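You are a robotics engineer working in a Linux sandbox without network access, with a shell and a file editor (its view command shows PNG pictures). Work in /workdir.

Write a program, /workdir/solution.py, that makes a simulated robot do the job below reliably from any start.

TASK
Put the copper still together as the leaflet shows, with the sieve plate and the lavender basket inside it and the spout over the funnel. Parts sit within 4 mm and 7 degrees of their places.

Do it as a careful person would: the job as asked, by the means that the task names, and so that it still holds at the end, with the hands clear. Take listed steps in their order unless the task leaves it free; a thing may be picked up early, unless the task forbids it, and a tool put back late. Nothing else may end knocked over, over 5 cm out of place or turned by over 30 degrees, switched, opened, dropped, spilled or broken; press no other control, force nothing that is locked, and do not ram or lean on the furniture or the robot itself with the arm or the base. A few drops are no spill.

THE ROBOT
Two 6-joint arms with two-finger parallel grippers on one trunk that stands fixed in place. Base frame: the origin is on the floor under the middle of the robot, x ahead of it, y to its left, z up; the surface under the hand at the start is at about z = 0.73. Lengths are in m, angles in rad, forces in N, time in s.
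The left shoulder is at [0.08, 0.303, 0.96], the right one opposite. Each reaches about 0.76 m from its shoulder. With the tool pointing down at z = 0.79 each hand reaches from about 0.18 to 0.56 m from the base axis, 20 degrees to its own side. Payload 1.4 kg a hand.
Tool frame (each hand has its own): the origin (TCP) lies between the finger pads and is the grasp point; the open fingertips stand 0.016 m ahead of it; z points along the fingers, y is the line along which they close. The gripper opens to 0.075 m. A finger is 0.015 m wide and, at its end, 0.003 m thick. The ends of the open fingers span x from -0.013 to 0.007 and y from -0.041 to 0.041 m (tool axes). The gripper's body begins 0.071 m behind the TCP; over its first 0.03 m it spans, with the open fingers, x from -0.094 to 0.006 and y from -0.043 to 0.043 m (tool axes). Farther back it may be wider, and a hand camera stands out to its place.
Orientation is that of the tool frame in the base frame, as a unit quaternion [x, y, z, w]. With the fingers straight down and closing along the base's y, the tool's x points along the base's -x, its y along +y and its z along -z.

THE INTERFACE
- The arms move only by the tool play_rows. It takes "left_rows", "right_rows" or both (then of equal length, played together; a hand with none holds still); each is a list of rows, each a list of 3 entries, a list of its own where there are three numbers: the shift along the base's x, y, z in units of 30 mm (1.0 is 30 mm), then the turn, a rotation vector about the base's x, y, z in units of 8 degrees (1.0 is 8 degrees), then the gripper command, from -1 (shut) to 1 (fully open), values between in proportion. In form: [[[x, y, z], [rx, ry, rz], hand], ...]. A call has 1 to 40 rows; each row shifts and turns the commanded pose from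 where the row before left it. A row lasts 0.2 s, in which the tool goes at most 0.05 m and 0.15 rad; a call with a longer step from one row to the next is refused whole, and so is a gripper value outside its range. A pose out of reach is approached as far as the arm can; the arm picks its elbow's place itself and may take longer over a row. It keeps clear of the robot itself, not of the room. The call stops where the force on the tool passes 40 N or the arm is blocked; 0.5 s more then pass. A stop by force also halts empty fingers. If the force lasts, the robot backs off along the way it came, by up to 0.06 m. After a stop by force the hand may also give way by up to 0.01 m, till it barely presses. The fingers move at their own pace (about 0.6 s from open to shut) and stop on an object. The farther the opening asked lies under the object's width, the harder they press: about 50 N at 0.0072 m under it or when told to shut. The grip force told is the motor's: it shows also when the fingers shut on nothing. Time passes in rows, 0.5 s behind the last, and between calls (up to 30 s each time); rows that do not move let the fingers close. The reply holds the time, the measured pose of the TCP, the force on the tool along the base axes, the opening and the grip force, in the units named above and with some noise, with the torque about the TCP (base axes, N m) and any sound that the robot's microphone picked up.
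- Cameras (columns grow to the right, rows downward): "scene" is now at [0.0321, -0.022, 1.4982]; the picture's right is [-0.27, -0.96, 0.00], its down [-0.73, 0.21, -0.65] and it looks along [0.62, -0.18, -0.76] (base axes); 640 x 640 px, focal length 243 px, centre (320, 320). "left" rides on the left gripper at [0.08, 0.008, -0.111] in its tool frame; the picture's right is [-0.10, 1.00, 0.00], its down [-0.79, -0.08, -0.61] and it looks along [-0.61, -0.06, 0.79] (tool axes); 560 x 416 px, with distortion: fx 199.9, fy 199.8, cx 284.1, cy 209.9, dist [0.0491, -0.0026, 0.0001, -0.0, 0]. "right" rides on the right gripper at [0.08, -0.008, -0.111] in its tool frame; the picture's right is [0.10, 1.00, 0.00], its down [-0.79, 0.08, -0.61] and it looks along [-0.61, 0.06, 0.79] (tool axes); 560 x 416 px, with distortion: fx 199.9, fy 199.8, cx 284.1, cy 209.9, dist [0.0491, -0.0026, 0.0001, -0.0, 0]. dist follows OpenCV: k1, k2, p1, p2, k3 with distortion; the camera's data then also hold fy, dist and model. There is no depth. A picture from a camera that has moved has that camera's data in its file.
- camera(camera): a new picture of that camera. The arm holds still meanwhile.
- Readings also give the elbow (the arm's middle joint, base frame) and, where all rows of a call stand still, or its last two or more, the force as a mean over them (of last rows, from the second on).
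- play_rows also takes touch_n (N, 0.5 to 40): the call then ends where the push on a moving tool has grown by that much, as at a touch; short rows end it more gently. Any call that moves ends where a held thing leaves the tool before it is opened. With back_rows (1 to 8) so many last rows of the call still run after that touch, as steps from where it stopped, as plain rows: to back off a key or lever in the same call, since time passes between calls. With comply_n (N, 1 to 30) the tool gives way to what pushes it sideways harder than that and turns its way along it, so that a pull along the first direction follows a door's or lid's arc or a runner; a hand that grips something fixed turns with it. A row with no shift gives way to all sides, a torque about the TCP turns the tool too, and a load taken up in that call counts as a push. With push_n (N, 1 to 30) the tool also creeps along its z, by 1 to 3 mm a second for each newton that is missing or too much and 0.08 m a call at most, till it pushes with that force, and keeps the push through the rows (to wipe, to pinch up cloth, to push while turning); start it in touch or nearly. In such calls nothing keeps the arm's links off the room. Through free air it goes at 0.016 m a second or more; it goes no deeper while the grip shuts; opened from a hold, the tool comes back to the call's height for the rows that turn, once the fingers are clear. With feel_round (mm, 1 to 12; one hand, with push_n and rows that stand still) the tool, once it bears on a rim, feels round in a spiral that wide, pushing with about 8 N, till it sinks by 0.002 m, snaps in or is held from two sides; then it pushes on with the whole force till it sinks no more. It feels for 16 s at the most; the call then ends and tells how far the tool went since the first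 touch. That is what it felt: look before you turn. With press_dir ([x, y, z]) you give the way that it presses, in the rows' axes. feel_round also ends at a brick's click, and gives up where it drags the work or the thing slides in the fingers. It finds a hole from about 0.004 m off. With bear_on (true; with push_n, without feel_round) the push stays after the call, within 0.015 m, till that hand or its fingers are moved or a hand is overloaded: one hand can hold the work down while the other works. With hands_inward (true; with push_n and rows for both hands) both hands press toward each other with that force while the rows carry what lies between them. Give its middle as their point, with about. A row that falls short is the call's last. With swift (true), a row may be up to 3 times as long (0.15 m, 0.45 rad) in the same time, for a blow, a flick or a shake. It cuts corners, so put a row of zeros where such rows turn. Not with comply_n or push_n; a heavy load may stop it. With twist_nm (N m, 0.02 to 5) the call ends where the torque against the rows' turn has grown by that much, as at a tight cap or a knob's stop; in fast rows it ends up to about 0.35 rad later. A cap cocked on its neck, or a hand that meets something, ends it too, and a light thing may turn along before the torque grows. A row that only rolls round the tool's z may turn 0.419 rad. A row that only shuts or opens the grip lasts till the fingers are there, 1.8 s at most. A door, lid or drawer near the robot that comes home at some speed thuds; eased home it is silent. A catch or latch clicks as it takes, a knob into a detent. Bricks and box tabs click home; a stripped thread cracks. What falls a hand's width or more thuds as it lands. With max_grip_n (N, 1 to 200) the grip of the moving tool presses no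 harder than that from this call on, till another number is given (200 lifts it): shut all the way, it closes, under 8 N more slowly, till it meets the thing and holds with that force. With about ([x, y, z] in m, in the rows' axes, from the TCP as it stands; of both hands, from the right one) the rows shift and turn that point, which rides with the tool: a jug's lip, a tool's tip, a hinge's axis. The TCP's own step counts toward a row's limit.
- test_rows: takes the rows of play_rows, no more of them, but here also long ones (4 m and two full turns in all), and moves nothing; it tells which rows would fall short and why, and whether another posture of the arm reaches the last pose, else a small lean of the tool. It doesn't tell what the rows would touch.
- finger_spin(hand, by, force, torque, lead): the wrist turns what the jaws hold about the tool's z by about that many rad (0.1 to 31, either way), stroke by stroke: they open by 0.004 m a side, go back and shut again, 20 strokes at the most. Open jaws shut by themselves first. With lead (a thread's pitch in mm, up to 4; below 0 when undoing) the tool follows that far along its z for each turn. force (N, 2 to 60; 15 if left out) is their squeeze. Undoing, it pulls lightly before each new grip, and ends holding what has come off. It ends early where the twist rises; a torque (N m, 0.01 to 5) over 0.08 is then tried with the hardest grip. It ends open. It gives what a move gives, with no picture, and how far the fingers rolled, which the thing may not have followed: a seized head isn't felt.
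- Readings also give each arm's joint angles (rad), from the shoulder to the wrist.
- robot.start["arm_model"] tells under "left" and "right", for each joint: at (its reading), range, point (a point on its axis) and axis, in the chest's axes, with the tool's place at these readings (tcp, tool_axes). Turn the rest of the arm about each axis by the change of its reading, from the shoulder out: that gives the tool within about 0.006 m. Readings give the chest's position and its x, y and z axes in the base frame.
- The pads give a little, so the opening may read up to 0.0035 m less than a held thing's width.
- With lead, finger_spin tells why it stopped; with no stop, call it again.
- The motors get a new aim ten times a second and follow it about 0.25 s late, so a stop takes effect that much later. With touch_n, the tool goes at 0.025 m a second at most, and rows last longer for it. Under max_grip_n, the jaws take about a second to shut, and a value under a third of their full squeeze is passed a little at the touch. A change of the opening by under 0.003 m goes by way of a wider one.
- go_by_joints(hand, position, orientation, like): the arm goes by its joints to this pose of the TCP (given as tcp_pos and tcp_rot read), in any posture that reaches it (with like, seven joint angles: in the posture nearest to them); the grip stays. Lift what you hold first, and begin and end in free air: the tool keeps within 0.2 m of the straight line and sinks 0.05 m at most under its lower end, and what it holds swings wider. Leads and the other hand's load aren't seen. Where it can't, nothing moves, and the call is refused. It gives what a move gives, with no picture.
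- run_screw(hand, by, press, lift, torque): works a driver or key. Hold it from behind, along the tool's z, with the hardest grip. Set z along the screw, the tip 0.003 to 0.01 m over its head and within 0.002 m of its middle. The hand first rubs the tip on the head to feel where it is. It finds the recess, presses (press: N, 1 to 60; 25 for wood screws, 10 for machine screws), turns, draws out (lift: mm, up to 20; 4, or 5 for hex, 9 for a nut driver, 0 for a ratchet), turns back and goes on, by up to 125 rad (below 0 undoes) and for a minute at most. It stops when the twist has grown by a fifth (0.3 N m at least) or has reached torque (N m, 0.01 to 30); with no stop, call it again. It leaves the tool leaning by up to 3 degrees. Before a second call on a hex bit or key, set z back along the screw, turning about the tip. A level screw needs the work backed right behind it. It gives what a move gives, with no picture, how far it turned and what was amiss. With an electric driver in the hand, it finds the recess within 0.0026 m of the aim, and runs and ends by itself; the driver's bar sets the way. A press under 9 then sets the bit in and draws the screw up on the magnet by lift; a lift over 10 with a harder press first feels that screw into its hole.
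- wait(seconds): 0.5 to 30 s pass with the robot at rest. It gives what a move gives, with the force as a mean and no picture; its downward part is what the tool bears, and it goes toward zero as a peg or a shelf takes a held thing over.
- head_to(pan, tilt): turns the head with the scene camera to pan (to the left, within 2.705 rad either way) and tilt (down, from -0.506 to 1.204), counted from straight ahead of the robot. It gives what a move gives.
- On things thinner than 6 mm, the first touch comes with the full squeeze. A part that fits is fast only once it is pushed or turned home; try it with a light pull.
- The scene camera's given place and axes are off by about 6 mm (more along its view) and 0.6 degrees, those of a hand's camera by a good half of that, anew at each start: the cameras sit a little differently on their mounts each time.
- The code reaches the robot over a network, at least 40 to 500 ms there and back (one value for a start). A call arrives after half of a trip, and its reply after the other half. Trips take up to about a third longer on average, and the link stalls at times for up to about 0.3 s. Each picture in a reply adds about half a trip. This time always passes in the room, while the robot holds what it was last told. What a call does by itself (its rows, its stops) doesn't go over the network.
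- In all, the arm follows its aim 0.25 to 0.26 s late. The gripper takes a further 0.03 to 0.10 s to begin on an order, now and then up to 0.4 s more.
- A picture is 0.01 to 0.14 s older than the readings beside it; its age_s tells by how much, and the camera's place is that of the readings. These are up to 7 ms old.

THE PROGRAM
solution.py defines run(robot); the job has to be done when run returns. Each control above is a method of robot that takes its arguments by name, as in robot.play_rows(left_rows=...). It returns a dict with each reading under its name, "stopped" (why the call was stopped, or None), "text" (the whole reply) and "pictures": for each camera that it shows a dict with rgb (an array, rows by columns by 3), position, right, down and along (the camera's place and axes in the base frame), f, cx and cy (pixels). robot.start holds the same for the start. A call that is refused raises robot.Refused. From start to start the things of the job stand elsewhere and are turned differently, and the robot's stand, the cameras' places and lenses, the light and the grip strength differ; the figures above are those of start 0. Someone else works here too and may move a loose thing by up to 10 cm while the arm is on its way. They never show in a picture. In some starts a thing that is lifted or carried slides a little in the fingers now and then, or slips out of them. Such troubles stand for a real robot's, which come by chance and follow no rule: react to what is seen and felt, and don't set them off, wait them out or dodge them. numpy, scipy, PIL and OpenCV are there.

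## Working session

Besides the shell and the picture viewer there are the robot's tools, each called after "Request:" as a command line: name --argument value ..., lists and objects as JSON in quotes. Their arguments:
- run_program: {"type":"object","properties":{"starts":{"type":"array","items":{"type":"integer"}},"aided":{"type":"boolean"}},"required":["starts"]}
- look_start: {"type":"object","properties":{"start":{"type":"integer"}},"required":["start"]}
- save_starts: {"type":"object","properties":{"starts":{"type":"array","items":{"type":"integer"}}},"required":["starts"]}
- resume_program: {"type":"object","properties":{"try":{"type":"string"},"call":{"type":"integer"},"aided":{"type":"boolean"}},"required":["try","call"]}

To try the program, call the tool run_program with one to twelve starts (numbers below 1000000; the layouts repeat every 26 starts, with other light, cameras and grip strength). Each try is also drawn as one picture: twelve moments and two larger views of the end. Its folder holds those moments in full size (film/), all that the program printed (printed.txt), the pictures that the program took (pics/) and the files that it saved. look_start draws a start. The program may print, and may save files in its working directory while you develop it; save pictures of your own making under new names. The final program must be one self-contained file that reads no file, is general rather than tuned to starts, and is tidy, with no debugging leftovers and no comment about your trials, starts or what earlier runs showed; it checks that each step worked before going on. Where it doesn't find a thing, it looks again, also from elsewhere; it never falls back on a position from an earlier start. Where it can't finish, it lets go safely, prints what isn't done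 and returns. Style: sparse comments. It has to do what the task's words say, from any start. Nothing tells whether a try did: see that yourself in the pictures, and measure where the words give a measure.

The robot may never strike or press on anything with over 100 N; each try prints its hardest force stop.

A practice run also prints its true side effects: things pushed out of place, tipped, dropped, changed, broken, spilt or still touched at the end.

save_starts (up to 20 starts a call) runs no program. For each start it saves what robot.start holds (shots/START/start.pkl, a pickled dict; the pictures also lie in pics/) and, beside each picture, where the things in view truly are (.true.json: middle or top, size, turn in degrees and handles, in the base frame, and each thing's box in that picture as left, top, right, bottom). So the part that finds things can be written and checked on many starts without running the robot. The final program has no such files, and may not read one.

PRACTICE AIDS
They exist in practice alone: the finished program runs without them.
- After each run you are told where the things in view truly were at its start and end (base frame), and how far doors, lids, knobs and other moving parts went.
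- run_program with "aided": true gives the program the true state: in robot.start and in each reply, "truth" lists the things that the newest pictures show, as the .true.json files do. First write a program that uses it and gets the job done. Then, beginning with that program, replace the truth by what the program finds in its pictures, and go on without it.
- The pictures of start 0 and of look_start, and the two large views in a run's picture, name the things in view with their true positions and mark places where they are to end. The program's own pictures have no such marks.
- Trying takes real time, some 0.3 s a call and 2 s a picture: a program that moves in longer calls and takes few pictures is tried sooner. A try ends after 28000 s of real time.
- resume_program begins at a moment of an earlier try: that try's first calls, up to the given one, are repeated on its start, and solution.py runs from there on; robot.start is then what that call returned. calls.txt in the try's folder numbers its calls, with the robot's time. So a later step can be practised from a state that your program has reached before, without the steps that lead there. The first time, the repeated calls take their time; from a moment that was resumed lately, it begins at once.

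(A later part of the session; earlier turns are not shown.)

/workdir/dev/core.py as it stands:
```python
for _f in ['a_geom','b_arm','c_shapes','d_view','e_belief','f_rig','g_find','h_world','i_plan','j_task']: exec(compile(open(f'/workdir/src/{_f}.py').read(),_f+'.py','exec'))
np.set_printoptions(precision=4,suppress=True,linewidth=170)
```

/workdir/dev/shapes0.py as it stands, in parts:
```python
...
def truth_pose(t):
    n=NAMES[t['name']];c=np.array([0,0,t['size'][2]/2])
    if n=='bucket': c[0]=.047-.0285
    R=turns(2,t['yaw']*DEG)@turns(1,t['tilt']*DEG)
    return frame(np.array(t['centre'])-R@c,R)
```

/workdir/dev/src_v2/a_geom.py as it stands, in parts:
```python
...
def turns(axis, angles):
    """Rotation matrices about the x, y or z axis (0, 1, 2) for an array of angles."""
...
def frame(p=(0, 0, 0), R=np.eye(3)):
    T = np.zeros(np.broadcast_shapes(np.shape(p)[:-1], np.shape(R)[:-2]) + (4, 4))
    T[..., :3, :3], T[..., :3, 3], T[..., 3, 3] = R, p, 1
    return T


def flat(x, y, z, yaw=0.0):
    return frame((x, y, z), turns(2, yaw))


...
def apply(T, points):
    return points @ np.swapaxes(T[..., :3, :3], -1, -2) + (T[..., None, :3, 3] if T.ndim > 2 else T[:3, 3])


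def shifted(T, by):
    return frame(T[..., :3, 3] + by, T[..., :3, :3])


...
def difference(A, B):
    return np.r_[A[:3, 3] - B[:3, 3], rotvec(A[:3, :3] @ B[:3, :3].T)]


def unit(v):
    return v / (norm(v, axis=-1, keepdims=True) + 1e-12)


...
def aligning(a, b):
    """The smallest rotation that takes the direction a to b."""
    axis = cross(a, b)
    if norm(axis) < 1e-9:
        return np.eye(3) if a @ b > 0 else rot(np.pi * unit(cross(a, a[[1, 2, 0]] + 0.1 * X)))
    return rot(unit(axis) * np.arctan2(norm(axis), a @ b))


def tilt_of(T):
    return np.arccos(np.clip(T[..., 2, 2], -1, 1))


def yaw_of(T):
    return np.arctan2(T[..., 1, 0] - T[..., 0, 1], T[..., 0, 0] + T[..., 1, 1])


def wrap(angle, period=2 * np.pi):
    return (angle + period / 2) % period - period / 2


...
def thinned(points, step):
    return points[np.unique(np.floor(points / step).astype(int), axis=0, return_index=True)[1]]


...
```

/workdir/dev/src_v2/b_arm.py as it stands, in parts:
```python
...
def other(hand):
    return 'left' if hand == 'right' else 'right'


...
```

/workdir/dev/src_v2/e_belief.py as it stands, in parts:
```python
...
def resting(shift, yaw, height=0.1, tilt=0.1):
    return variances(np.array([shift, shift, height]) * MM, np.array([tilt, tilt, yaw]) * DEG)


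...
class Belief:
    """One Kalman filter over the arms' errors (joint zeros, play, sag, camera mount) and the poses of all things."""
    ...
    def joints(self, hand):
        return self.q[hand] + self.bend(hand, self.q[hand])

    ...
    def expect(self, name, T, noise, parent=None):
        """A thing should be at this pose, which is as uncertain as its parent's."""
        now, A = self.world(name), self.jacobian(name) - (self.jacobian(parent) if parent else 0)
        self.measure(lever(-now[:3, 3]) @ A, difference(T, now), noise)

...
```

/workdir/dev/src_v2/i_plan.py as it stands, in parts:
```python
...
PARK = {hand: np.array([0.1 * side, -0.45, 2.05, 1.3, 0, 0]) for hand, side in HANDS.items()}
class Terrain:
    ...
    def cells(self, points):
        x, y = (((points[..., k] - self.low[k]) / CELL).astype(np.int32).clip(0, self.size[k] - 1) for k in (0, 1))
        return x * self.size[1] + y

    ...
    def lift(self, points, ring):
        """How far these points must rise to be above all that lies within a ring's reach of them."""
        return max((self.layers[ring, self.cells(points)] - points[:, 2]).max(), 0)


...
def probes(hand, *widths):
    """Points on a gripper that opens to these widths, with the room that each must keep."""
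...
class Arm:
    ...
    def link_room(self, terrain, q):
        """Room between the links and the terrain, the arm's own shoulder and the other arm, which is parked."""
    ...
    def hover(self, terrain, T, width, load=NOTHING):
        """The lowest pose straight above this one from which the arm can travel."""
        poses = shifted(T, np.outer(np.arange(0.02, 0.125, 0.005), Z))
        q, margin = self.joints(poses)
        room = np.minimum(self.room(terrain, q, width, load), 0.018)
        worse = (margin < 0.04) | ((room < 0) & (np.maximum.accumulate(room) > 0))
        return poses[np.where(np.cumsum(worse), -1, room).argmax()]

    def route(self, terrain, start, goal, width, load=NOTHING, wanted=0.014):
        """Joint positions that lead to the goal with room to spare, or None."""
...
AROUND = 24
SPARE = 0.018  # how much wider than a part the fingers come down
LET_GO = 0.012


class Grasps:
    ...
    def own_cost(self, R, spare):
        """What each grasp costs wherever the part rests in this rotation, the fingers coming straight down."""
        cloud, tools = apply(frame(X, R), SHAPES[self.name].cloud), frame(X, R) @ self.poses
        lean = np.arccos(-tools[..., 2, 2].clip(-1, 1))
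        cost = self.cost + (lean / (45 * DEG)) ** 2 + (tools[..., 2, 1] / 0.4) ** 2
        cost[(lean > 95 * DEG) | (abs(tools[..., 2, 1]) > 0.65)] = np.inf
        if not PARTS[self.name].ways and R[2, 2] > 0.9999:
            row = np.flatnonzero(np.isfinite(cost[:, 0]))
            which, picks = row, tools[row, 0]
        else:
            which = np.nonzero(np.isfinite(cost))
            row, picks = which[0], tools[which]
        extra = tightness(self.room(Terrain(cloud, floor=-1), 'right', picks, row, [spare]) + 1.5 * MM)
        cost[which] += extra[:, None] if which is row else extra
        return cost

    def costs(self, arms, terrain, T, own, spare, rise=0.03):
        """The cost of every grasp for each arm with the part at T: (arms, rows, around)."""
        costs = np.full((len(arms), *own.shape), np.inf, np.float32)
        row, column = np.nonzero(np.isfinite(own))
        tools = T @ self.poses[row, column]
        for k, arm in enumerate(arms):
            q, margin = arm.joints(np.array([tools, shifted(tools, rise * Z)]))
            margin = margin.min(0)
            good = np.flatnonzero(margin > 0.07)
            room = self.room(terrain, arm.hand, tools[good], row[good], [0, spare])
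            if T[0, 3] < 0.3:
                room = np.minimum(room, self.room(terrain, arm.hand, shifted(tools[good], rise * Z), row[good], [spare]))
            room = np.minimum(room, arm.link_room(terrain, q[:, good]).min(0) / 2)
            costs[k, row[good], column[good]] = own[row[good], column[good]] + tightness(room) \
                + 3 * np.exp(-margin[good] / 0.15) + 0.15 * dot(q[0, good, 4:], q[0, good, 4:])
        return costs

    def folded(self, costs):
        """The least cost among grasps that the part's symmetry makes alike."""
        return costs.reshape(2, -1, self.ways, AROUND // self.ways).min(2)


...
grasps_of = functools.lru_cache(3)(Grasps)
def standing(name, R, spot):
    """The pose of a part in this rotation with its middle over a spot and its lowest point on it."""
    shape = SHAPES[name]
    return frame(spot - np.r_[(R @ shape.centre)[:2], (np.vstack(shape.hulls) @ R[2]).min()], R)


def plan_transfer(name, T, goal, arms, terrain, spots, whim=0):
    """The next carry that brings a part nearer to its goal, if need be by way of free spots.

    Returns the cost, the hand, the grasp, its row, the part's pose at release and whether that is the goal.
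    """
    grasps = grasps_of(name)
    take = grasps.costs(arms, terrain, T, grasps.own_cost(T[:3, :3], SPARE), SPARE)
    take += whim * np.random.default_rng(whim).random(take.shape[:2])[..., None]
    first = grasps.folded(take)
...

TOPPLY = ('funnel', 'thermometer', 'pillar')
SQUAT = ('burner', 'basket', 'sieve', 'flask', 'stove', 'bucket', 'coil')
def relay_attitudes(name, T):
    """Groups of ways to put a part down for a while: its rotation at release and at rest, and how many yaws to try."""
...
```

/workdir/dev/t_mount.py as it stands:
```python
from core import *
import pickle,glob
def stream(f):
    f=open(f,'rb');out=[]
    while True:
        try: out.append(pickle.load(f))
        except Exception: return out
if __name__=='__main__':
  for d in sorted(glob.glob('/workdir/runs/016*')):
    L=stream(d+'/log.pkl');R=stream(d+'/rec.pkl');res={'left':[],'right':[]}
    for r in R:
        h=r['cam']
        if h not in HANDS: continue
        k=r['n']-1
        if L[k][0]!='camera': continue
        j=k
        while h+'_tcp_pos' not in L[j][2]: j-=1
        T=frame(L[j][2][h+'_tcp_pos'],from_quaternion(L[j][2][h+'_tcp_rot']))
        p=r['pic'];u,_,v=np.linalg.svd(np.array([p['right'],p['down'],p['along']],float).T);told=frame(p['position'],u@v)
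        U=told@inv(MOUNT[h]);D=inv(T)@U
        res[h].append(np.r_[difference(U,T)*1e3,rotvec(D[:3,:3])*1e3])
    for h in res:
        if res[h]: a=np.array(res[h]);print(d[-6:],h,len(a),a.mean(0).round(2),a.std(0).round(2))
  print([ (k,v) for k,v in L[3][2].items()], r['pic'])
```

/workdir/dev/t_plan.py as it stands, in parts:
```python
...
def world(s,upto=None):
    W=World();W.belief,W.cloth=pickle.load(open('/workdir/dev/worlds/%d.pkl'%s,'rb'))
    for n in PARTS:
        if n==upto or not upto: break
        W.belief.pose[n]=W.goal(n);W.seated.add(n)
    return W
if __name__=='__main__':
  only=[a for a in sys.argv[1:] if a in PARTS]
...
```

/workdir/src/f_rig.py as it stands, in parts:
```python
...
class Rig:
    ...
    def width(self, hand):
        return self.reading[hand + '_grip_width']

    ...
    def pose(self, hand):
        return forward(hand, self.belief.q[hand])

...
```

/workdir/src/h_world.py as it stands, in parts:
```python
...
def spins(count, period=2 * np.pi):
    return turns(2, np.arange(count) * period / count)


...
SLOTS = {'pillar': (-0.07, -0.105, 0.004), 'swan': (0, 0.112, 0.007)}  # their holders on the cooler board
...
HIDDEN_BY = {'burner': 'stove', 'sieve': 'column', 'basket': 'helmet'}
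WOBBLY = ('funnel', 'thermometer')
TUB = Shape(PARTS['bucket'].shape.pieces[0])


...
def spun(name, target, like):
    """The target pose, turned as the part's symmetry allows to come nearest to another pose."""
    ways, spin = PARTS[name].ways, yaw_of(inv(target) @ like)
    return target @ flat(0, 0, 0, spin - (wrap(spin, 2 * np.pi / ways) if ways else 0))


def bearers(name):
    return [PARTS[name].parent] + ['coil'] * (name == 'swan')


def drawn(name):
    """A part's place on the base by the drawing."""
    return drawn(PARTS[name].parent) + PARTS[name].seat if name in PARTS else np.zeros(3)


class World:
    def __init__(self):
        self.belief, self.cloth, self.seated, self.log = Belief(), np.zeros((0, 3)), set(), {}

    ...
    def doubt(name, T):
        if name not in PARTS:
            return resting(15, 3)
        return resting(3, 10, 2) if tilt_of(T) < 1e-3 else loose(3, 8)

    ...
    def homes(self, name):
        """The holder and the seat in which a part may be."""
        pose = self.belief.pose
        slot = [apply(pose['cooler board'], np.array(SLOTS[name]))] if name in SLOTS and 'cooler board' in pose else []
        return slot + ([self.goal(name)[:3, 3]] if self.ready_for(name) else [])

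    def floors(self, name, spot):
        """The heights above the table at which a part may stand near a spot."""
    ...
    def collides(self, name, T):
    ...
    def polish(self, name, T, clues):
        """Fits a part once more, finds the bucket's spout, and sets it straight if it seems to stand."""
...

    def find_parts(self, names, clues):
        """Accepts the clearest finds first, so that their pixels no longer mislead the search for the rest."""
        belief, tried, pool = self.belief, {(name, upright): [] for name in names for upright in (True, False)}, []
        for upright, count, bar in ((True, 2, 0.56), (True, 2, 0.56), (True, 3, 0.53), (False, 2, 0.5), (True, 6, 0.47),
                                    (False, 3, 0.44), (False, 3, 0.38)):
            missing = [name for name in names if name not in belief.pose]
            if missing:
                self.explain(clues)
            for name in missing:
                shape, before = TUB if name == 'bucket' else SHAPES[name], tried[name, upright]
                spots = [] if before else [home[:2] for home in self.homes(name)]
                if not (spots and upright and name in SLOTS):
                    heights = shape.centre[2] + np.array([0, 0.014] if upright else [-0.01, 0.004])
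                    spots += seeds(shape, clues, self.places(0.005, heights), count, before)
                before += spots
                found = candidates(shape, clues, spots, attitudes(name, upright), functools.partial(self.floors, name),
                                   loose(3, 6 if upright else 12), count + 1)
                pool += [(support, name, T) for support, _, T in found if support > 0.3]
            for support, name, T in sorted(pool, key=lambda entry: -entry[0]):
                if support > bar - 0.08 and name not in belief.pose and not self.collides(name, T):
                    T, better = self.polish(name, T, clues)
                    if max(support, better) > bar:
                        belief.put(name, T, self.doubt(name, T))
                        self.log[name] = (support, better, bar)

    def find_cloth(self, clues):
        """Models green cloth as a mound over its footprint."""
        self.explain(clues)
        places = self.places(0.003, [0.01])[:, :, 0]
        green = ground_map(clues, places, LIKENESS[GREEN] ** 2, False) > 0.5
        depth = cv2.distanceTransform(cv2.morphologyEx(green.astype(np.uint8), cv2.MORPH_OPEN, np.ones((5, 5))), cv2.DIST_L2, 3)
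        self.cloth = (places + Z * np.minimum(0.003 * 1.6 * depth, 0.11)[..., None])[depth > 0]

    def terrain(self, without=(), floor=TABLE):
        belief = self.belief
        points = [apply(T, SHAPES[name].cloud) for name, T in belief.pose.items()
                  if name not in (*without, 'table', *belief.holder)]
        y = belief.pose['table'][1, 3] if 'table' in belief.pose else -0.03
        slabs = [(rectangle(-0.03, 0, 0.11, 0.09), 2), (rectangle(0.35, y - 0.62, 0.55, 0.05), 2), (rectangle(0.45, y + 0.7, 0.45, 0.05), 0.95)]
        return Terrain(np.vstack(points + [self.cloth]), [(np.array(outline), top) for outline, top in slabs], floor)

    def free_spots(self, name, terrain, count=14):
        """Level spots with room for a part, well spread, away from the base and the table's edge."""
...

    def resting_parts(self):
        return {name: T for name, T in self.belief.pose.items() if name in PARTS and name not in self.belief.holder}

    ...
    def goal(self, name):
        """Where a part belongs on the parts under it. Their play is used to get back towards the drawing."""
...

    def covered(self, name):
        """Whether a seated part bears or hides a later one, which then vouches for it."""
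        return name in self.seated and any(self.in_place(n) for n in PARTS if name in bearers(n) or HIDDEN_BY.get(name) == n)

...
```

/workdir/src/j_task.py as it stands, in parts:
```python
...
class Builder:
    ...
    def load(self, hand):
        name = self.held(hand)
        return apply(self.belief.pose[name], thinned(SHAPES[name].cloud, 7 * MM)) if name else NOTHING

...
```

```bash
cd /workdir/dev; export OMP_NUM_THREADS=1 OPENBLAS_NUM_THREADS=1; cat > t_p8.py <<'E'
from t_plan import *
s,n=int(sys.argv[1]),sys.argv[2]
W=world(s,n);B=W.belief;arms=[W.arm(h) for h in HANDS];ter=W.terrain([n]);T=B.pose[n];G=grasps_of(n);goal=W.goal(n)
def desc(T,c,k=8):
    for i in np.argsort(c.ravel())[:k]:
        a,r,j=np.unravel_index(i,c.shape)
        if np.isfinite(c[a,r,j]): g=G.poses[r,j];print('   ',a,r,j,'c%.1f'%c[a,r,j],'p',np.round(g[:3,3]*1e3),'z',g[:3,2].round(2),'y',g[:3,1].round(2),'w',G.width[r])
own=G.own_cost(T[:3,:3],SPARE);take=G.costs(arms,ter,T,own,SPARE);print('own',np.isfinite(own).sum(),'take',np.isfinite(take).sum());desc(T,take)
put=G.costs(arms,ter,goal,G.own_cost(goal[:3,:3],LET_GO),LET_GO,ter.lift(apply(goal,SHAPES[n].cloud),3)+.02);print('put',np.isfinite(put).sum());desc(goal,put)
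if n=='swan':
  for R in turns(0,np.array([-88,88])*DEG):
    o=G.own_cost(R,LET_GO);print('lying',np.isfinite(o).sum(),(np.isfinite(o)&np.isfinite(take)).sum(),(np.isfinite(o)&np.isfinite(put)).sum());desc(T,take+o,3);desc(T,put+o,3)
print(np.round(W.free_spots(n,ter),3).tolist())
E
python t_p8.py 8 swan; python t_p8.py 10 funnel | head -12;  python t_p8.py 11 funnel | head -12
```

```text
own 2669 take 63
    1 180 7 c4.7 p [-60.  -1.  88.] z [-0.2   0.74 -0.64] y [-0.97 -0.26  0.  ] w 0.018000000000000002
    1 71 3 c5.0 p [-65.  -5.  88.] z [ 0.45  0.45 -0.77] y [-0.71  0.71  0.  ] w 0.018000000000000002
    1 233 4 c5.1 p [-63.  -6.  95.] z [ 0.32  0.56 -0.77] y [-0.87  0.5   0.  ] w 0.018000000000000002
    1 152 3 c5.3 p [-65.  -5.  91.] z [ 0.45  0.45 -0.77] y [-0.71  0.71  0.  ] w 0.018000000000000002
    1 234 4 c5.4 p [-64.  -7.  93.] z [ 0.38  0.66 -0.64] y [-0.87  0.5   0.  ] w 0.018000000000000002
    1 235 8 c5.6 p [-56.  -8.  92.] z [-0.43  0.75 -0.5 ] y [-0.87 -0.5   0.  ] w 0.018000000000000002
    1 209 7 c5.6 p [-59.  -5.  89.] z [-0.24  0.91 -0.34] y [-0.97 -0.26  0.  ] w 0.018000000000000002
    1 233 3 c5.7 p [-65.  -5.  95.] z [ 0.45  0.45 -0.77] y [-0.71  0.71  0.  ] w 0.018000000000000002
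put 351
    1 234 21 c3.3 p [-65.   5.  93.] z [ 0.54 -0.54 -0.64] y [0.71 0.71 0.  ] w 0.018000000000000002
    1 233 21 c3.4 p [-65.   5.  95.] z [ 0.45 -0.45 -0.77] y [0.71 0.71 0.  ] w 0.018000000000000002
    1 153 21 c3.4 p [-65.   5.  90.] z [ 0.54 -0.54 -0.64] y [0.71 0.71 0.  ] w 0.018000000000000002
    1 125 16 c3.5 p [-58.   3.  88.] z [-0.32 -0.56 -0.77] y [ 0.87 -0.5   0.  ] w 0.018000000000000002
    1 71 21 c3.5 p [-65.   5.  88.] z [ 0.45 -0.45 -0.77] y [0.71 0.71 0.  ] w 0.018000000000000002
    1 125 15 c3.5 p [-58.   2.  88.] z [-0.45 -0.45 -0.77] y [ 0.71 -0.71  0.  ] w 0.018000000000000002
    1 152 21 c3.6 p [-65.   5.  91.] z [ 0.45 -0.45 -0.77] y [0.71 0.71 0.  ] w 0.018000000000000002
    1 152 15 c3.6 p [-55.   5.  91.] z [-0.45 -0.45 -0.77] y [ 0.71 -0.71  0.  ] w 0.018000000000000002
lying 336 1 0
    1 233 5 c31.1 p [-62.  -6.  95.] z [ 0.17  0.62 -0.77] y [-0.97  0.26  0.  ] w 0.018000000000000002
lying 378 0 4
    1 232 19 c20.9 p [-61.   5.  96.] z [ 0.13 -0.48 -0.87] y [0.97 0.26 0.  ] w 0.018000000000000002
    1 233 19 c21.5 p [-62.   6.  95.] z [ 0.17 -0.62 -0.77] y [0.97 0.26 0.  ] w 0.018000000000000002
    1 234 19 c22.4 p [-62.   7.  93.] z [ 0.2  -0.74 -0.64] y [0.97 0.26 0.  ] w 0.018000000000000002
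[[0.314, -0.203, 0.73], [0.384, -0.223, 0.73], [0.314, 0.117, 0.73], [0.384, 0.137, 0.73], [0.454, 0.137, 0.73], [0.334, -0.263, 0.73], [0.514, 0.137, 0.73], [0.384, -0.303, 0.73], [0.324, -0.323, 0.73], [0.574, 0.167, 0.73], [0.364, -0.373, 0.73], [0.314, -0.413, 0.73], [0.424, -0.593, 0.746], [0.484, -0.593, 0.746]]
own 1368 take 0
put 402
    1 67 4 c3.4 p [ 0.  0. 36.] z [ 0.  0. -1.] y [-0.87  0.5   0.  ] w 0.034
    1 67 6 c3.4 p [ 0.  0. 36.] z [ 0.  0. -1.] y [-1.  0.  0.] w 0.034
    1 67 5 c3.4 p [ 0.  0. 36.] z [ 0.  0. -1.] y [-0.97  0.26  0.  ] w 0.034
    1 67 7 c3.4 p [ 0.  0. 36.] z [ 0.  0. -1.] y [-0.97 -0.26  0.  ] w 0.034
    1 67 3 c3.4 p [ 0.  0. 36.] z [ 0.  0. -1.] y [-0.71  0.71  0.  ] w 0.034
    1 68 5 c3.4 p [-0. -2. 36.] z [ 0.04  0.17 -0.98] y [-0.97  0.26  0.  ] w 0.034
    1 67 8 c3.4 p [ 0.  0. 36.] z [ 0.  0. -1.] y [-0.87 -0.5   0.  ] w 0.034
    1 68 6 c3.4 p [-0. -2. 36.] z [ 0.    0.17 -0.98] y [-1.  0.  0.] w 0.034
[[0.262, -0.154, 0.73], [0.342, -0.144, 0.73], [0.502, 0.176, 0.73], [0.252, 0.186, 0.73], [0.252, -0.294, 0.73], [0.342, 0.226, 0.73], [0.572, -0.164, 0.73], [0.452, 0.016, 0.742], [0.252, -0.364, 0.73], [0.462, 0.226, 0.73], [0.322, 0.016, 0.742], [0.582, -0.364, 0.73], [0.252, -0.054, 0.73], [0.542, 0.226, 0.73]]
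own 1368 take 0
put 525
    0 68 17 c2.5 p [ 0.  2. 36.] z [-0.04 -0.17 -0.98] y [ 0.97 -0.26  0.  ] w 0.034
    0 68 18 c2.5 p [ 0.  2. 36.] z [-0.   -0.17 -0.98] y [ 1. -0.  0.] w 0.034
    0 68 16 c2.5 p [ 1.  2. 36.] z [-0.09 -0.15 -0.98] y [ 0.87 -0.5   0.  ] w 0.034
    0 67 14 c2.5 p [ 0.  0. 36.] z [ 0.  0. -1.] y [ 0.5  -0.87  0.  ] w 0.034
    0 67 20 c2.5 p [ 0.  0. 36.] z [ 0.  0. -1.] y [0.87 0.5  0.  ] w 0.034
    0 67 21 c2.5 p [ 0.  0. 36.] z [ 0.  0. -1.] y [0.71 0.71 0.  ] w 0.034
    0 67 15 c2.5 p [ 0.  0. 36.] z [ 0.  0. -1.] y [ 0.71 -0.71  0.  ] w 0.034
    0 67 19 c2.5 p [ 0.  0. 36.] z [ 0.  0. -1.] y [0.97 0.26 0.  ] w 0.034
[[0.267, -0.054, 0.73], [0.287, 0.006, 0.73], [0.297, 0.066, 0.73], [0.317, 0.126, 0.73], [0.507, -0.094, 0.73], [0.297, -0.424, 0.73], [0.377, -0.434, 0.73], [0.447, -0.434, 0.73], [0.517, -0.424, 0.73], [0.237, -0.424, 0.73], [0.577, -0.424, 0.73], [0.267, -0.114, 0.73], [0.517, -0.034, 0.73], [0.387, -0.194, 0.746]]
```

```bash
cd /workdir/dev; export OMP_NUM_THREADS=1 OPENBLAS_NUM_THREADS=1; cat > t_p9.py <<'E'
from t_plan import *
s,n=int(sys.argv[1]),sys.argv[2]
W=world(s,n);B=W.belief;ter=W.terrain([n]);T=B.pose[n];G=grasps_of(n)
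print({k:(U[:3,3]*1e3).round().astype(int).tolist() for k,U in B.pose.items() if norm(U[:2,3]-T[:2,3])<.16})
own=G.own_cost(T[:3,:3],SPARE);row,col=np.nonzero(np.isfinite(own));tools=T@G.poses[row,col]
arm=W.arm('right');q,m=arm.joints(np.array([tools,shifted(tools,.03*Z)]));m=m.min(0);good=np.flatnonzero(m>0.0)
room=G.room(ter,'right',tools[good],row[good],[0,SPARE]);lr=arm.link_room(ter,q[:,good]).min(0);r2=G.room(ter,'right',shifted(tools[good],.03*Z),row[good],[SPARE])
for i in np.argsort(-np.minimum(np.minimum(room,r2),lr/2))[:8]:
    g=tools[good[i]];pts,keep=probes('right',G.width[row[good[i]]],G.width[row[good[i]]]+SPARE);rr=ter.room(apply(g,pts),6)-keep
    print('m%.2f room %.1f %.1f link %.0f'%(m[good[i]],room[i]*1e3,r2[i]*1e3,lr[i]*1e3),'z',g[:3,2].round(2),'x',g[:3,0].round(2),'worst',(pts[rr.argmin()]*1e3).round(),(apply(g,pts[rr.argmin()])*1e3).round(),q[0,good[i]].round(2))
E
python t_p9.py 10 funnel; python t_p9.py 11 funnel
```

```text
{'swan': [548, -551, 736], 'funnel': [595, -479, 729], 'thermometer': [475, -447, 729]}
m0.06 room 1.9 2.0 link 25 z [ 0.13 -0.48 -0.87] x [ 0.22 -0.84  0.5 ] worst [-3. 29. 15.] [ 567. -486.  749.] [-0.11  1.21  1.04  0.7  -0.48  2.  ]
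m0.05 room -2.0 -0.0 link 25 z [ 0.13 -0.48 -0.87] x [ 0.22 -0.84  0.5 ] worst [-3. 29. 15.] [ 568. -489.  745.] [-0.12  1.22  1.03  0.69 -0.48  2.  ]
m0.04 room -3.8 -2.0 link 25 z [ 0.09 -0.33 -0.94] x [ 0.24 -0.91  0.34] worst [  8.  46. -48.] [ 546. -479.  812.] [-0.16  1.24  0.88  0.88 -0.32  2.02]
m0.06 room -4.3 3.3 link 7 z [ 0.17 -0.62 -0.77] x [ 0.2  -0.74  0.64] worst [-88.  49. -55.] [ 519. -385.  748.] [-0.08  1.22  1.14  0.53 -0.65  2.  ]
m0.14 room -4.4 0.7 link 25 z [ 0.43  0.25 -0.87] x [-0.75 -0.43 -0.5 ] worst [  3.   2. -84.] [ 553. -500.  831.] [-0.39  1.25  0.8   0.76  0.4   0.84]
m0.31 room -4.8 3.1 link 25 z [ 0.2  -0.74 -0.64] x [-0.17  0.62 -0.77] worst [-47. -43. -38.] [ 552. -483.  822.] [-0.15  1.15  1.12  0.44 -0.78 -0.97]
m0.14 room -5.7 0.2 link 25 z [ 0.43  0.25 -0.87] x [-0.75 -0.43 -0.5 ] worst [  2.   2. -67.] [ 559. -497.  820.] [-0.39  1.23  0.82  0.77  0.4   0.85]
m0.21 room -5.8 1.1 link 25 z [ 0.17 -0.62 -0.77] x [-0.2   0.74 -0.64] worst [-32. -44. -48.] [ 549. -480.  816.] [-0.2   1.21  0.93  0.66 -0.61 -0.99]
{'coil': [300, -241, 745], 'funnel': [174, -262, 737]}
m0.55 room -5.7 -3.9 link -8 z [-0.33 -0.09 -0.94] x [-0.91 -0.24  0.34] worst [-94. -20. -67.] [ 290. -252.  803.] [ 0.3   0.39  2.5   0.62  0.02 -0.03]
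m0.54 room -6.0 -4.4 link -9 z [-0.33 -0.09 -0.94] x [-0.91 -0.24  0.34] worst [-94. -23. -92.] [ 298. -253.  823.] [ 0.3   0.41  2.51  0.6   0.02 -0.03]
m0.54 room -6.0 -4.7 link -10 z [-0.33 -0.09 -0.94] x [-0.91 -0.24  0.34] worst [-94. -23. -92.] [ 296. -253.  819.] [ 0.3   0.42  2.51  0.57  0.02 -0.03]
m0.59 room -6.0 -7.7 link 9 z [-0.43  0.25 -0.87] x [-0.75  0.43  0.5 ] worst [  8. -60. -67.] [ 170. -329.  830.] [-0.12  0.54  2.46  0.66  0.19 -0.36]
m0.60 room -4.0 -8.0 link 10 z [-0.43  0.25 -0.87] x [-0.75  0.43  0.5 ] worst [  8. -60. -67.] [ 172. -330.  834.] [-0.12  0.52  2.45  0.68  0.19 -0.35]
m0.61 room -3.7 -5.2 link -16 z [-0.56  0.32 -0.77] x [-0.66  0.38  0.64] worst [-69.  51. -67.] [ 288. -269.  778.] [-0.16  0.71  2.31  0.81  0.23 -0.29]
m0.53 room -8.6 0.1 link -8 z [-0.34 -0.   -0.94] x [-0.94 -0.    0.34] worst [-94.  29. -92.] [ 296. -233.  822.] [ 0.17  0.4   2.52  0.59  0.06 -0.16]
m0.58 room -7.9 -9.7 link 6 z [-0.43  0.25 -0.87] x [-0.75  0.43  0.5 ] worst [  8. -60. -67.] [ 168. -328.  826.] [-0.12  0.55  2.47  0.63  0.19 -0.36]
```

```bash
cd /workdir; python - <<'E'
import cv2,numpy as np,json
ims=[]
for s,b in((10,'porcelain funnel'),(11,'porcelain funnel')):
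    im=cv2.imread(f'shots/{s}/pics/000_scene.png');j=json.load(open(f'shots/{s}/pics/000_scene.true.json'))
    t=[x for x in j['things'] if x['name']==b][0];print(t)
    x,y=((t['box'][0]+t['box'][2])//2,(t['box'][1]+t['box'][3])//2) if 'box' in t else (400,400)
    ims.append(cv2.resize(im[y-50:y+50,x-50:x+50],None,fx=4,fy=4,interpolation=cv2.INTER_CUBIC))
cv2.imwrite('pics/a.png',np.hstack(ims))
E
```

```text
{'name': 'porcelain funnel', 'centre': [0.594, -0.488, 0.745], 'size': [0.034, 0.034, 0.03], 'yaw': -170.0, 'tilt': 0, 'foot_top_z': [0.73, 0.76], 'box': [381, 250, 391, 260]}
{'name': 'porcelain funnel', 'centre': [0.182, -0.261, 0.745], 'size': [0.034, 0.034, 0.03], 'yaw': 92.0, 'tilt': 0, 'foot_top_z': [0.73, 0.76], 'box': [408, 376, 420, 381]}
```

View /workdir/pics/a.png

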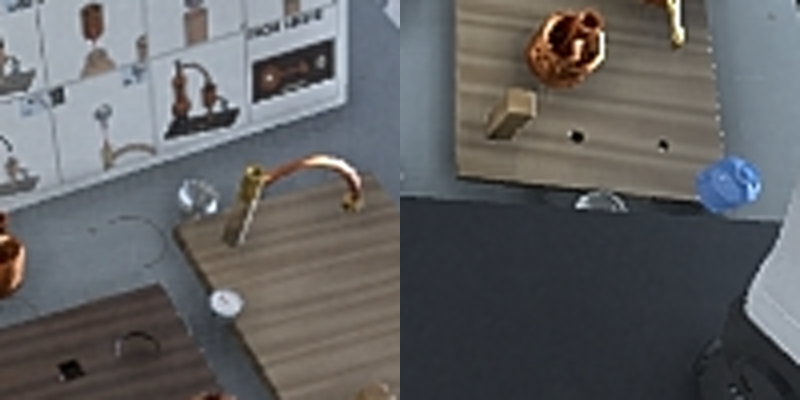

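```bash
cd /workdir/dev; cat > t_drift.py <<'E'
from spy import *
from t_mount import stream
import glob,sys
for d in sorted(glob.glob('/workdir/runs/'+sys.argv[1]+'/rec.pkl')):
    res={};tr={}
    for r in stream(d):
        n=r['name'];tr.update(r['truth'])
        if r['tag']=='inspect' and n in('stove','boiler','column','helmet','thermometer') and n in r['things'] and n in r['truth']:
            G=r['things']['base'];c=apply(r['things'][n],SHAPES[n].centre);b=(c-apply(G,drawn(n)))[:2]*1e3
            t=(np.array(tr[n]['centre'])-apply(truth_pose(tr['base']),drawn(n)))[:2]*1e3
            if norm(t)<8: res[n]='%s t%4.1f %4.1f b%4.1f %4.1f'%(n[:3],*t,*b)
    print(d.split('/')[-2][-7:],' | '.join(res.values()))
E
python t_drift.py '01[69]*'
```

```text
_start0 
_start2 sto t-0.5  1.0 b-0.6  0.2 | boi t 0.5  1.0 b-0.5  0.5 | col t 1.5  1.0 b 0.4  0.9 | hel t 2.5  1.0 b 1.4  1.1 | the t 1.5  0.0 b243.3 -439.3
_start4 sto t-1.6 -0.3 b-0.5  0.3 | boi t-0.6 -1.3 b 0.1 -1.3 | col t-1.6 -1.3 b-0.4 -1.2 | hel t-2.6 -1.3 b-1.1 -0.8 | the t-0.6 -1.3 b-0.1 -0.2
_start5 sto t 1.0  0.0 b 1.0  0.2 | boi t 1.0  1.0 b 1.0  1.4 | col t 2.0 -1.0 b 1.6 -0.4 | hel t 4.0  0.0 b 2.7  1.0 | the t 5.0  0.0 b 4.2  0.8
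_start6 sto t 0.0  1.0 b-0.3  0.8 | boi t 1.0 -0.0 b 0.8 -0.2 | col t 0.0 -1.0 b-1.0 -0.8 | hel t 1.0 -0.0 b-0.1 -0.4 | the t-1.0 -0.0 b-0.6  0.5
_start7 sto t-0.1 -0.5 b 0.0 -0.7 | boi t-0.1 -0.5 b-0.0 -0.7 | col t 0.9 -0.5 b 1.1 -0.5 | hel t 0.9  0.5 b 1.1  0.9 | the t-1.1 -0.5 b-1.7 -0.4
_start0 sto t 0.5  0.0 b 0.8  0.1 | boi t 1.5  0.0 b 1.5  0.0 | col t 1.5 -1.0 b 0.9 -0.2 | hel t 2.5  0.0 b 1.5  0.4 | the t 2.5 -1.0 b-210.0 56.7
_start1 sto t 1.5  0.0 b 0.9 -0.3 | boi t 2.5  0.0 b 1.8 -0.0 | col t 2.5  0.0 b 2.3  0.2 | hel t 1.5 -1.0 b 0.7 -1.4 | the t 3.5 -1.0 b 2.4 -0.5
start12 sto t 2.1  0.2 b 0.6  0.3
start13 sto t 0.2 -1.7 b 0.6 -1.0 | boi t 0.2 -1.7 b 1.1 -1.4 | col t 1.2 -1.7 b 1.0 -0.5 | hel t 1.2 -0.7 b 1.1  0.2 | the t 1.2  0.3 b 1.3  2.2
start14 sto t-0.5  1.5 b 0.1  0.5 | boi t-0.5  0.5 b 0.1  0.6 | col t-1.5  0.5 b-0.9  0.6 | hel t-1.5 -0.5 b-1.3 -1.1
_start3 sto t-0.3 -0.4 b-0.3 -0.5 | boi t 0.7 -1.4 b 0.5 -1.5 | col t 0.7 -0.4 b 0.7 -0.9 | hel t 0.7 -1.4 b 1.0 -2.1 | the t 0.7  0.6 b 1.4 -0.8
_start8 sto t 1.6 -1.5 b 0.2 -0.8 | boi t 1.6 -1.5 b 0.6 -1.1 | col t 2.6 -2.5 b 1.5 -1.4 | hel t 2.6 -2.5 b 2.0 -1.1
_start9 sto t-0.3  0.4 b-0.7  0.1 | boi t-0.3 -0.6 b-0.4 -0.5 | col t-0.3  0.4 b-0.2  0.4 | hel t-0.3 -2.6 b 0.2 -1.8 | the t-0.3 -0.6 b-0.6 -2.8
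```

```bash
cd /workdir/dev; python z.py 019_start9 thermometer 30 598 600 602 616 618 666
```

```text
(no output)
```

View /workdir/pics/a.png

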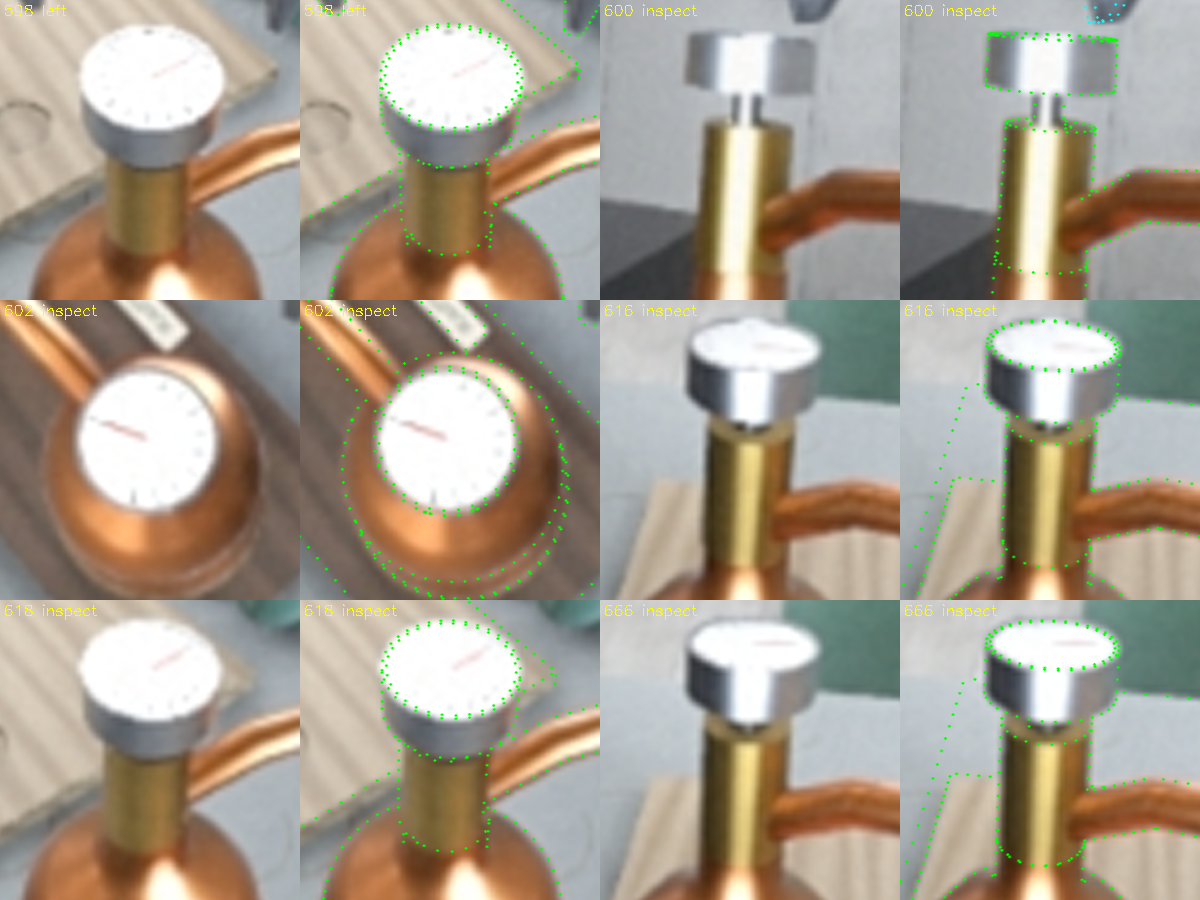

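```bash
cd /workdir; cp -r src dev/src_v3; python - <<'E'
import re
def sub(f,a,b,cnt=1):
    s=open(f).read();assert s.count(a)>=1,(f,a[:60]);open(f,'w').write(s.replace(a,b) if cnt==0 else s.replace(a,b,cnt))
def between(f,a,b,new):
    s=open(f).read();i=s.index(a);j=s.index(b,i) if b else len(s);open(f,'w').write(s[:i]+new+s[j:])
P='src/i_plan.py';W='src/h_world.py'
sub(P,"""SPARE = 0.018  # how much wider than a part the fingers come down
LET_GO = 0.012
""","""ROOMY, TIGHT = 0.018, 0.0105  # how much wider than a part the fingers come down
LET_GO = 2 / 3  # the share of that by which they open again
Carry = collections.namedtuple('Carry', 'cost hand grasp row spare target final')
""")
sub(P,"""        cost[(lean > 95 * DEG)""","""        if R[2, 2] > 0.99:
            overhead = tools[..., 2, :3] @ unit(MOUNT['right'][:3, 3] * (1, 0, 1))
            cost += np.interp(overhead, np.cos([32 * DEG, 10 * DEG]), (0, 4))
        cost[(lean > 95 * DEG)""")
sub(P,"""    def costs(self, arms, terrain, T, own, spare, rise=0.03):""","""    def costs(self, arms, terrain, T, own, spare, rise):""")
sub(P,"good = np.flatnonzero(margin > 0.07)","good = np.flatnonzero(margin > (0.07 if spare > TIGHT else 0.035))")
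sub(P,"shifted(tools[good], rise * Z), row[good], [spare]))","shifted(tools[good], rise / 2 * Z), row[good], [spare]))")
between(P,"def plan_transfer(","TOPPLY =",'''def plan_transfer(name, T, goal, arms, terrain, stopovers, spare, whim=0):
    """The next carry that brings a part nearer to its goal, if need be by way of one or two stopovers."""
    grasps = grasps_of(name)
    own = functools.cache(lambda up, spare: grasps.own_cost(aligning(unit(np.array(up)), Z), spare))

    def costs(pose, spare, rise=0.03):
        return grasps.costs(arms, terrain, pose, own(tuple(pose[2, :3].round(2)), spare), spare, rise)

    def step(target, put, cost, final):
        k, row, fold = np.unravel_index((first + grasps.folded(put)).argmin(), first.shape)
        a, b = (fold + c[k, row, fold::first.shape[2]].argmin() * first.shape[2] for c in (take, put))
        target = target @ flat(0, 0, 0, (b - a) * 2 * np.pi / AROUND)
        return Carry(cost, arms[k].hand, T @ grasps.poses[row, a], row, spare, target, final)

    take = costs(T, spare)
    take += whim * np.random.default_rng(whim).random(take.shape[:2])[..., None]
    first = grasps.folded(take)
    best, last, stops = (np.inf,), np.zeros_like(first), []
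    if goal is not None:
        put = costs(goal, LET_GO * spare, terrain.lift(apply(goal, SHAPES[name].cloud), 3) + 0.02)
        last = grasps.folded(put)
        best = step(goal, put, (first + last).min(), True)
    for batch in stopovers if np.isfinite(first).any() and np.isfinite(last).any() and best[0] > 13 else ():
        for release, rest in batch:
            put = costs(release, spare)
            again = put if rest is release else costs(rest, spare)
            penalty = (6 if name in TOPPLY else 3) + 2 * (rest is not release)
            stops.append((release, put, grasps.folded(put).ravel() + penalty, grasps.folded(again).ravel()))
        if stops:
            puts, takes = (np.array([stop[k] for stop in stops]) for k in (2, 3))
            onward = (takes + last.ravel()).min(1) if goal is not None else np.zeros(len(stops))
            onward = np.minimum(onward, (takes + (puts + onward[:, None]).min(0)).min(1))
            total = (first.ravel() + puts).min(1) + onward
            if total.min() < best[0]:
                best = step(*stops[total.argmin()][:2], total.min(), False)
        if best[0] < 24:
            break
    return best if np.isfinite(best[0]) else None


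''')
sub(W,"""WOBBLY = ('funnel', 'thermometer')
""","""WOBBLY = ('funnel', 'thermometer')
TOWER = ('stove', 'boiler', 'column', 'helmet')
""")
sub(W,"self.belief, self.cloth, self.seated, self.log = Belief(), np.zeros((0, 3)), set(), {}","self.belief, self.cloth, self.seated, self.misses, self.log = Belief(), np.zeros((0, 3)), set(), [], {}")
sub(W,"def find_parts(self, names, clues):","def find_parts(self, names, clues, least=0.0):")
sub(W,"missing = [name for name in names if name not in belief.pose]\n","missing = [name for name in names if name not in belief.pose and bar > least]\n")
between(W,"                pool += [(support, name, T)","    def find_cloth",'''                pool += [(support, self.distrust(name, T), name, T) for support, _, T in found if support > 0.3]
            for support, distrust, name, T in sorted(pool, key=lambda entry: entry[1] - entry[0]):
                if support - distrust > bar - 0.08 and name in missing and name not in belief.pose and not self.collides(name, T):
                    T, better = self.polish(name, T, clues)
                    if max(support, better) - distrust > bar:
                        belief.put(name, T, self.doubt(name, T))
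                        self.log[name] = (support, better, bar)

    def distrust(self, name, T):
        """Grows each time that a closer look did not show the part at this place."""
        return 0.05 * sum(n == name and norm(apply(T, SHAPES[n].centre) - place) < 0.015 for n, place in self.misses)

''')
between(W,"    def resting_parts(self):","    def covered(self",'''    def swivels(self, terrain):
        """Poses of the swan neck with its inlet on the holder's post and its outlet in the hole or on level ground."""
        slot, inlet = self.belief.pose['cooler board'] @ frame(SLOTS['swan']), frame((-0.06, 0, 0.065))
        poses, cloud = [slot], SHAPES['swan'].cloud
        for R in spins(12)[1:]:
            pivot = slot @ inlet @ frame(R=R)
            ground = terrain.layers[0, terrain.cells(apply(pivot, 0.12 * X + 0.016 * spins(8)[:, 0]))]
            T = pivot @ frame(R=turns(1, (slot[2, 3] - ground.max()) / 0.12)) @ inv(inlet)
            clear = terrain.room(apply(T, cloud[(cloud[:, 0] > -0.04) & (cloud[:, 2] > 9 * MM)])).min() > 6 * MM
            on_table = norm(apply(T, 0.06 * X) - self.belief.pose['table'][:3, 3], np.inf) < 0.5 and apply(T, 0.06 * X)[0] > self.belief.pose['table'][0, 3] - 0.32
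            poses += [T] * int(np.ptp(ground) < MM and ground.max() < TABLE + 0.02 and clear and on_table)
        return poses

    def stopovers(self, name, T, terrain, shunned=None):
        """Batches of ways to put a part down for a while, as its poses at release and at rest, the plainest first."""
        def away(point):
            return shunned is None or norm((point - shunned)[:2]) > 0.14

        def way(release, rest, R, spot):
            pose = standing(name, R @ release, spot)
            return pose, pose if rest is release else standing(name, R @ rest, spot)

        if name == 'swan' and 'cooler board' in self.belief.pose:
            yield [(pose, pose) for pose in self.swivels(terrain) if away(pose[:3, 3])]
        spots = [spot for spot in self.free_spots(name, terrain) if away(spot)]
        for group in relay_attitudes(name, T):
            for some in [spots[:5], spots[5:]] if sum(yaws for _, _, yaws in group) > 8 else [spots]:
                yield [way(release, rest, R, spot) for release, rest, yaws in group for spot in some for R in spins(yaws)]

    def plan(self, name, wanted, shunned=None, whim=0, without=()):
        """The next carry of a part: with room to spare if that goes well enough, else a tight one."""
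        T, terrain, plans = self.belief.pose[name], self.terrain([name, *without]), []
        for spare in (ROOMY, TIGHT):
            plan = plan_transfer(name, T, self.goal(name) if wanted else None, [self.arm(hand) for hand in HANDS],
                                 terrain, self.stopovers(name, T, terrain, shunned), spare, whim)
            plans += [plan._replace(cost=plan.cost + 4 * (spare == TIGHT))] if plan else []
            if plan and plan.cost < 30:
                break
            T = T @ flat(0, 0, 0, 0 if PARTS[name].ways else np.pi / AROUND)
        return min(plans, key=lambda plan: plan.cost, default=None)

    def crowder(self, name):
        """The nearest loose part without which this one could be taken."""
        parts = self.resting_parts()
        distances = {n: norm((T - parts[name])[:2, 3]) for n, T in parts.items() if n != name and n not in self.seated}
        return next((n for n in sorted(distances, key=distances.get)[:3] if self.plan(name, True, without=[n])), None)

    def resting_parts(self):
        return {name: T for name, T in self.belief.pose.items() if name in PARTS and name not in self.belief.holder}

    def ready_for(self, name):
        return 'base' in self.belief.pose and all(self.in_place(n) for n in bearers(name) if n != 'base')

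    def seat(self, name):
        """Where a part belongs on the parts under it."""
        pose, part = self.belief.pose, PARTS[name]
        yaw, parent = yaw_of(pose['base']), pose[part.parent]
        if name == 'swan':
            inlet, outlet = apply(parent, 0.056 * Z), apply(pose['coil'], 0.078 * Z)
            return flat(*(inlet + outlet)[:2] / 2, parent[2, 3] + part.seat[2], np.arctan2(*(outlet - inlet)[1::-1]))
        if name == 'bucket':
            yaw += wrap(yaw_of(parent) - yaw, np.pi / 2) / 2
        return flat(*apply(parent, part.seat), yaw)

    def astray(self, name, T):
        return (T[:3, 3] - apply(self.belief.pose['base'], drawn(name))) * (1, 1, 0)

    def goal(self, name):
        """A part's seat, whose play is used to get back towards the drawing."""
        seat = self.seat(name)
        astray = self.astray(name, seat) * (name in (*TOWER, 'sieve', 'basket', 'funnel'))
        return shifted(seat, -unit(astray) * min(0.7 * norm(astray), 0.9 * MM))

    def misfit(self, name):
        """The twist from a part's seat to where it is, about its middle."""
        T, centre = self.belief.world(name), frame(SHAPES[name].centre)
        return difference(T @ centre, spun(name, self.seat(name), T) @ centre)

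    def fault(self, name):
        """How far a part is from its seat and from the drawing, as a share of what is allowed."""
        off, astray = self.misfit(name), self.astray(name, self.belief.world(name))
        return max(norm(off[:3]) / (3.5 * MM), norm(off[3:]) / (6 * DEG), norm(astray) / MM / (3.2 if name in TOWER else 4.5))

    def in_place(self, name):
        return name in self.seated and name in self.resting_parts() and self.ready_for(name) and self.fault(name) < 1.6

    def inside(self, name):
        """Whether a part seems to be down in its seat, rather than beside it or on its rim."""
        off = self.misfit(name)
        return norm(off[:2]) < 5 * MM and abs(off[2]) < 2.8 * MM and norm(off[3:]) < (12 if name in WOBBLY else 5) * DEG

    def settle(self, name, limit=1.0):
        """A part that is seen to stand about straight stands exactly so, in its seat or on a known floor."""
        T = self.belief.pose[name]
        self.seated.discard(name)
        if self.ready_for(name) and self.inside(name):
            noise = resting(0.7, 99, 0.4, 5) if name in WOBBLY else resting(2, 99, 0.4, 0.7)
            self.belief.expect(name, spun(name, self.seat(name), T), noise, PARTS[name].parent)
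            if self.fault(name) < limit:
                self.seated.add(name)
        elif tilt_of(T) < 2.5 * DEG:
            holders = [home[2] for home in self.homes(name) if norm(home - T[:3, 3]) < 0.008]
            z = min(holders or TABLE + np.array(self.floors(name, T[:2, 3])), key=lambda z: abs(z - T[2, 3]))
            if holders or abs(z - T[2, 3]) < 2.5 * MM:
                self.belief.expect(name, flat(*T[:2, 3], z, yaw_of(T)), resting(99, 99, 0.3, 0.3))

''')
E
cd dev; python - <<'E'
s=open('t_plan.py').read()
i=s.index("if __name__")
s=s[:i]+'''def chain_(W,n,verbose=True,limit=4):
    B=W.belief;out='';q=dict(PARK)
    for k in range(limit):
        t=time.time();ter=W.terrain([n]);T=B.pose[n];p=W.plan(n,True);m=n
        if not p:
            m=W.crowder(n)
            if m: p=W.plan(m,False,T[:3,3]);T=B.pose[m];ter=W.terrain([m])
        if not p: return out+' %s NONE %.0fs'%(n,time.time()-t)
        c,h,g,row,spare,U,final=p;g=inv(T)@g
        if not PARTS[m].ways:
            a=yaw_of(g@inv(grasps_of(m).poses[row,0]));U=U@flat(0,0,0,-wrap(a,2*np.pi/AROUND))
        w=grasps_of(m).width[row];A=W.arm(h);full=W.terrain();o=min(w+spare,OPEN);ld=apply(inv(g),thinned(SHAPES[m].cloud,.008))
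        a,a2,b=[A.joints(x)[0] for x in (A.hover(full,T@g,o),A.hover(ter,T@g,w,ld),A.hover(ter,U@g,w,ld))]
        r1=A.route(full,q[h],a,o);r2=A.route(ter,a2,b,w,ld);q[h]=b;q[other(h)]=PARK[other(h)]
        if verbose or not final or c>12 or r1 is None or r2 is None or spare<ROOMY: out+=' %s %s%s c%.0f%s l%.0f,%.0f%s %.0fs;'%(m[:4],h[0],'' if final else '>t%.0f'%(tilt_of(U)/DEG),c,'T'*(spare<ROOMY),180-tilt_of(T@g)/DEG,180-tilt_of(U@g)/DEG,' NOROUTE'*(r1 is None or r2 is None),time.time()-t)
        B.pose[m]=U if final or tilt_of(U)>.5 or m=='swan' else standing(m,turns(2,yaw_of(U)),np.r_[apply(U,SHAPES[m].centre)[:2],apply(U,SHAPES[m].cloud)[:,2].min()])
        if final: return out
    return out+' LOOP'
if __name__=='__main__':
  only=[a for a in sys.argv[1:] if a in PARTS]
  for s in [int(a) for a in sys.argv[1:] if a not in PARTS]:
    W=world(s);out='%2d'%s
    for n in PARTS:
        if not only or n in only: out+=chain_(W,n,bool(only))
        W.belief.pose[n]=W.goal(n);W.seated.add(n)
    print(out,flush=True)
'''
s=s.replace("W=World();","W=World();")
open('t_plan.py','w').write(s)
E
export OMP_NUM_THREADS=1 OPENBLAS_NUM_THREADS=1; (timeout 500 python t_plan.py swan 8 13 > /tmp/a0 2>&1 & timeout 500 python t_plan.py funnel 10 11 > /tmp/a1 2>&1; wait); cat /tmp/a0 /tmp/a1
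```

```text
 8 swan r>t4 c37 l50,49 13s; swan r>t4 c25 l56,56 7s; swan r c10 l56,60 1s;
13 swan r c5 l38,38 1s;
10 funn r c22T l30,30 1s;
11 coil r>t0 c4 l0,0 6s; funn r c14 l30,30 4s;
```

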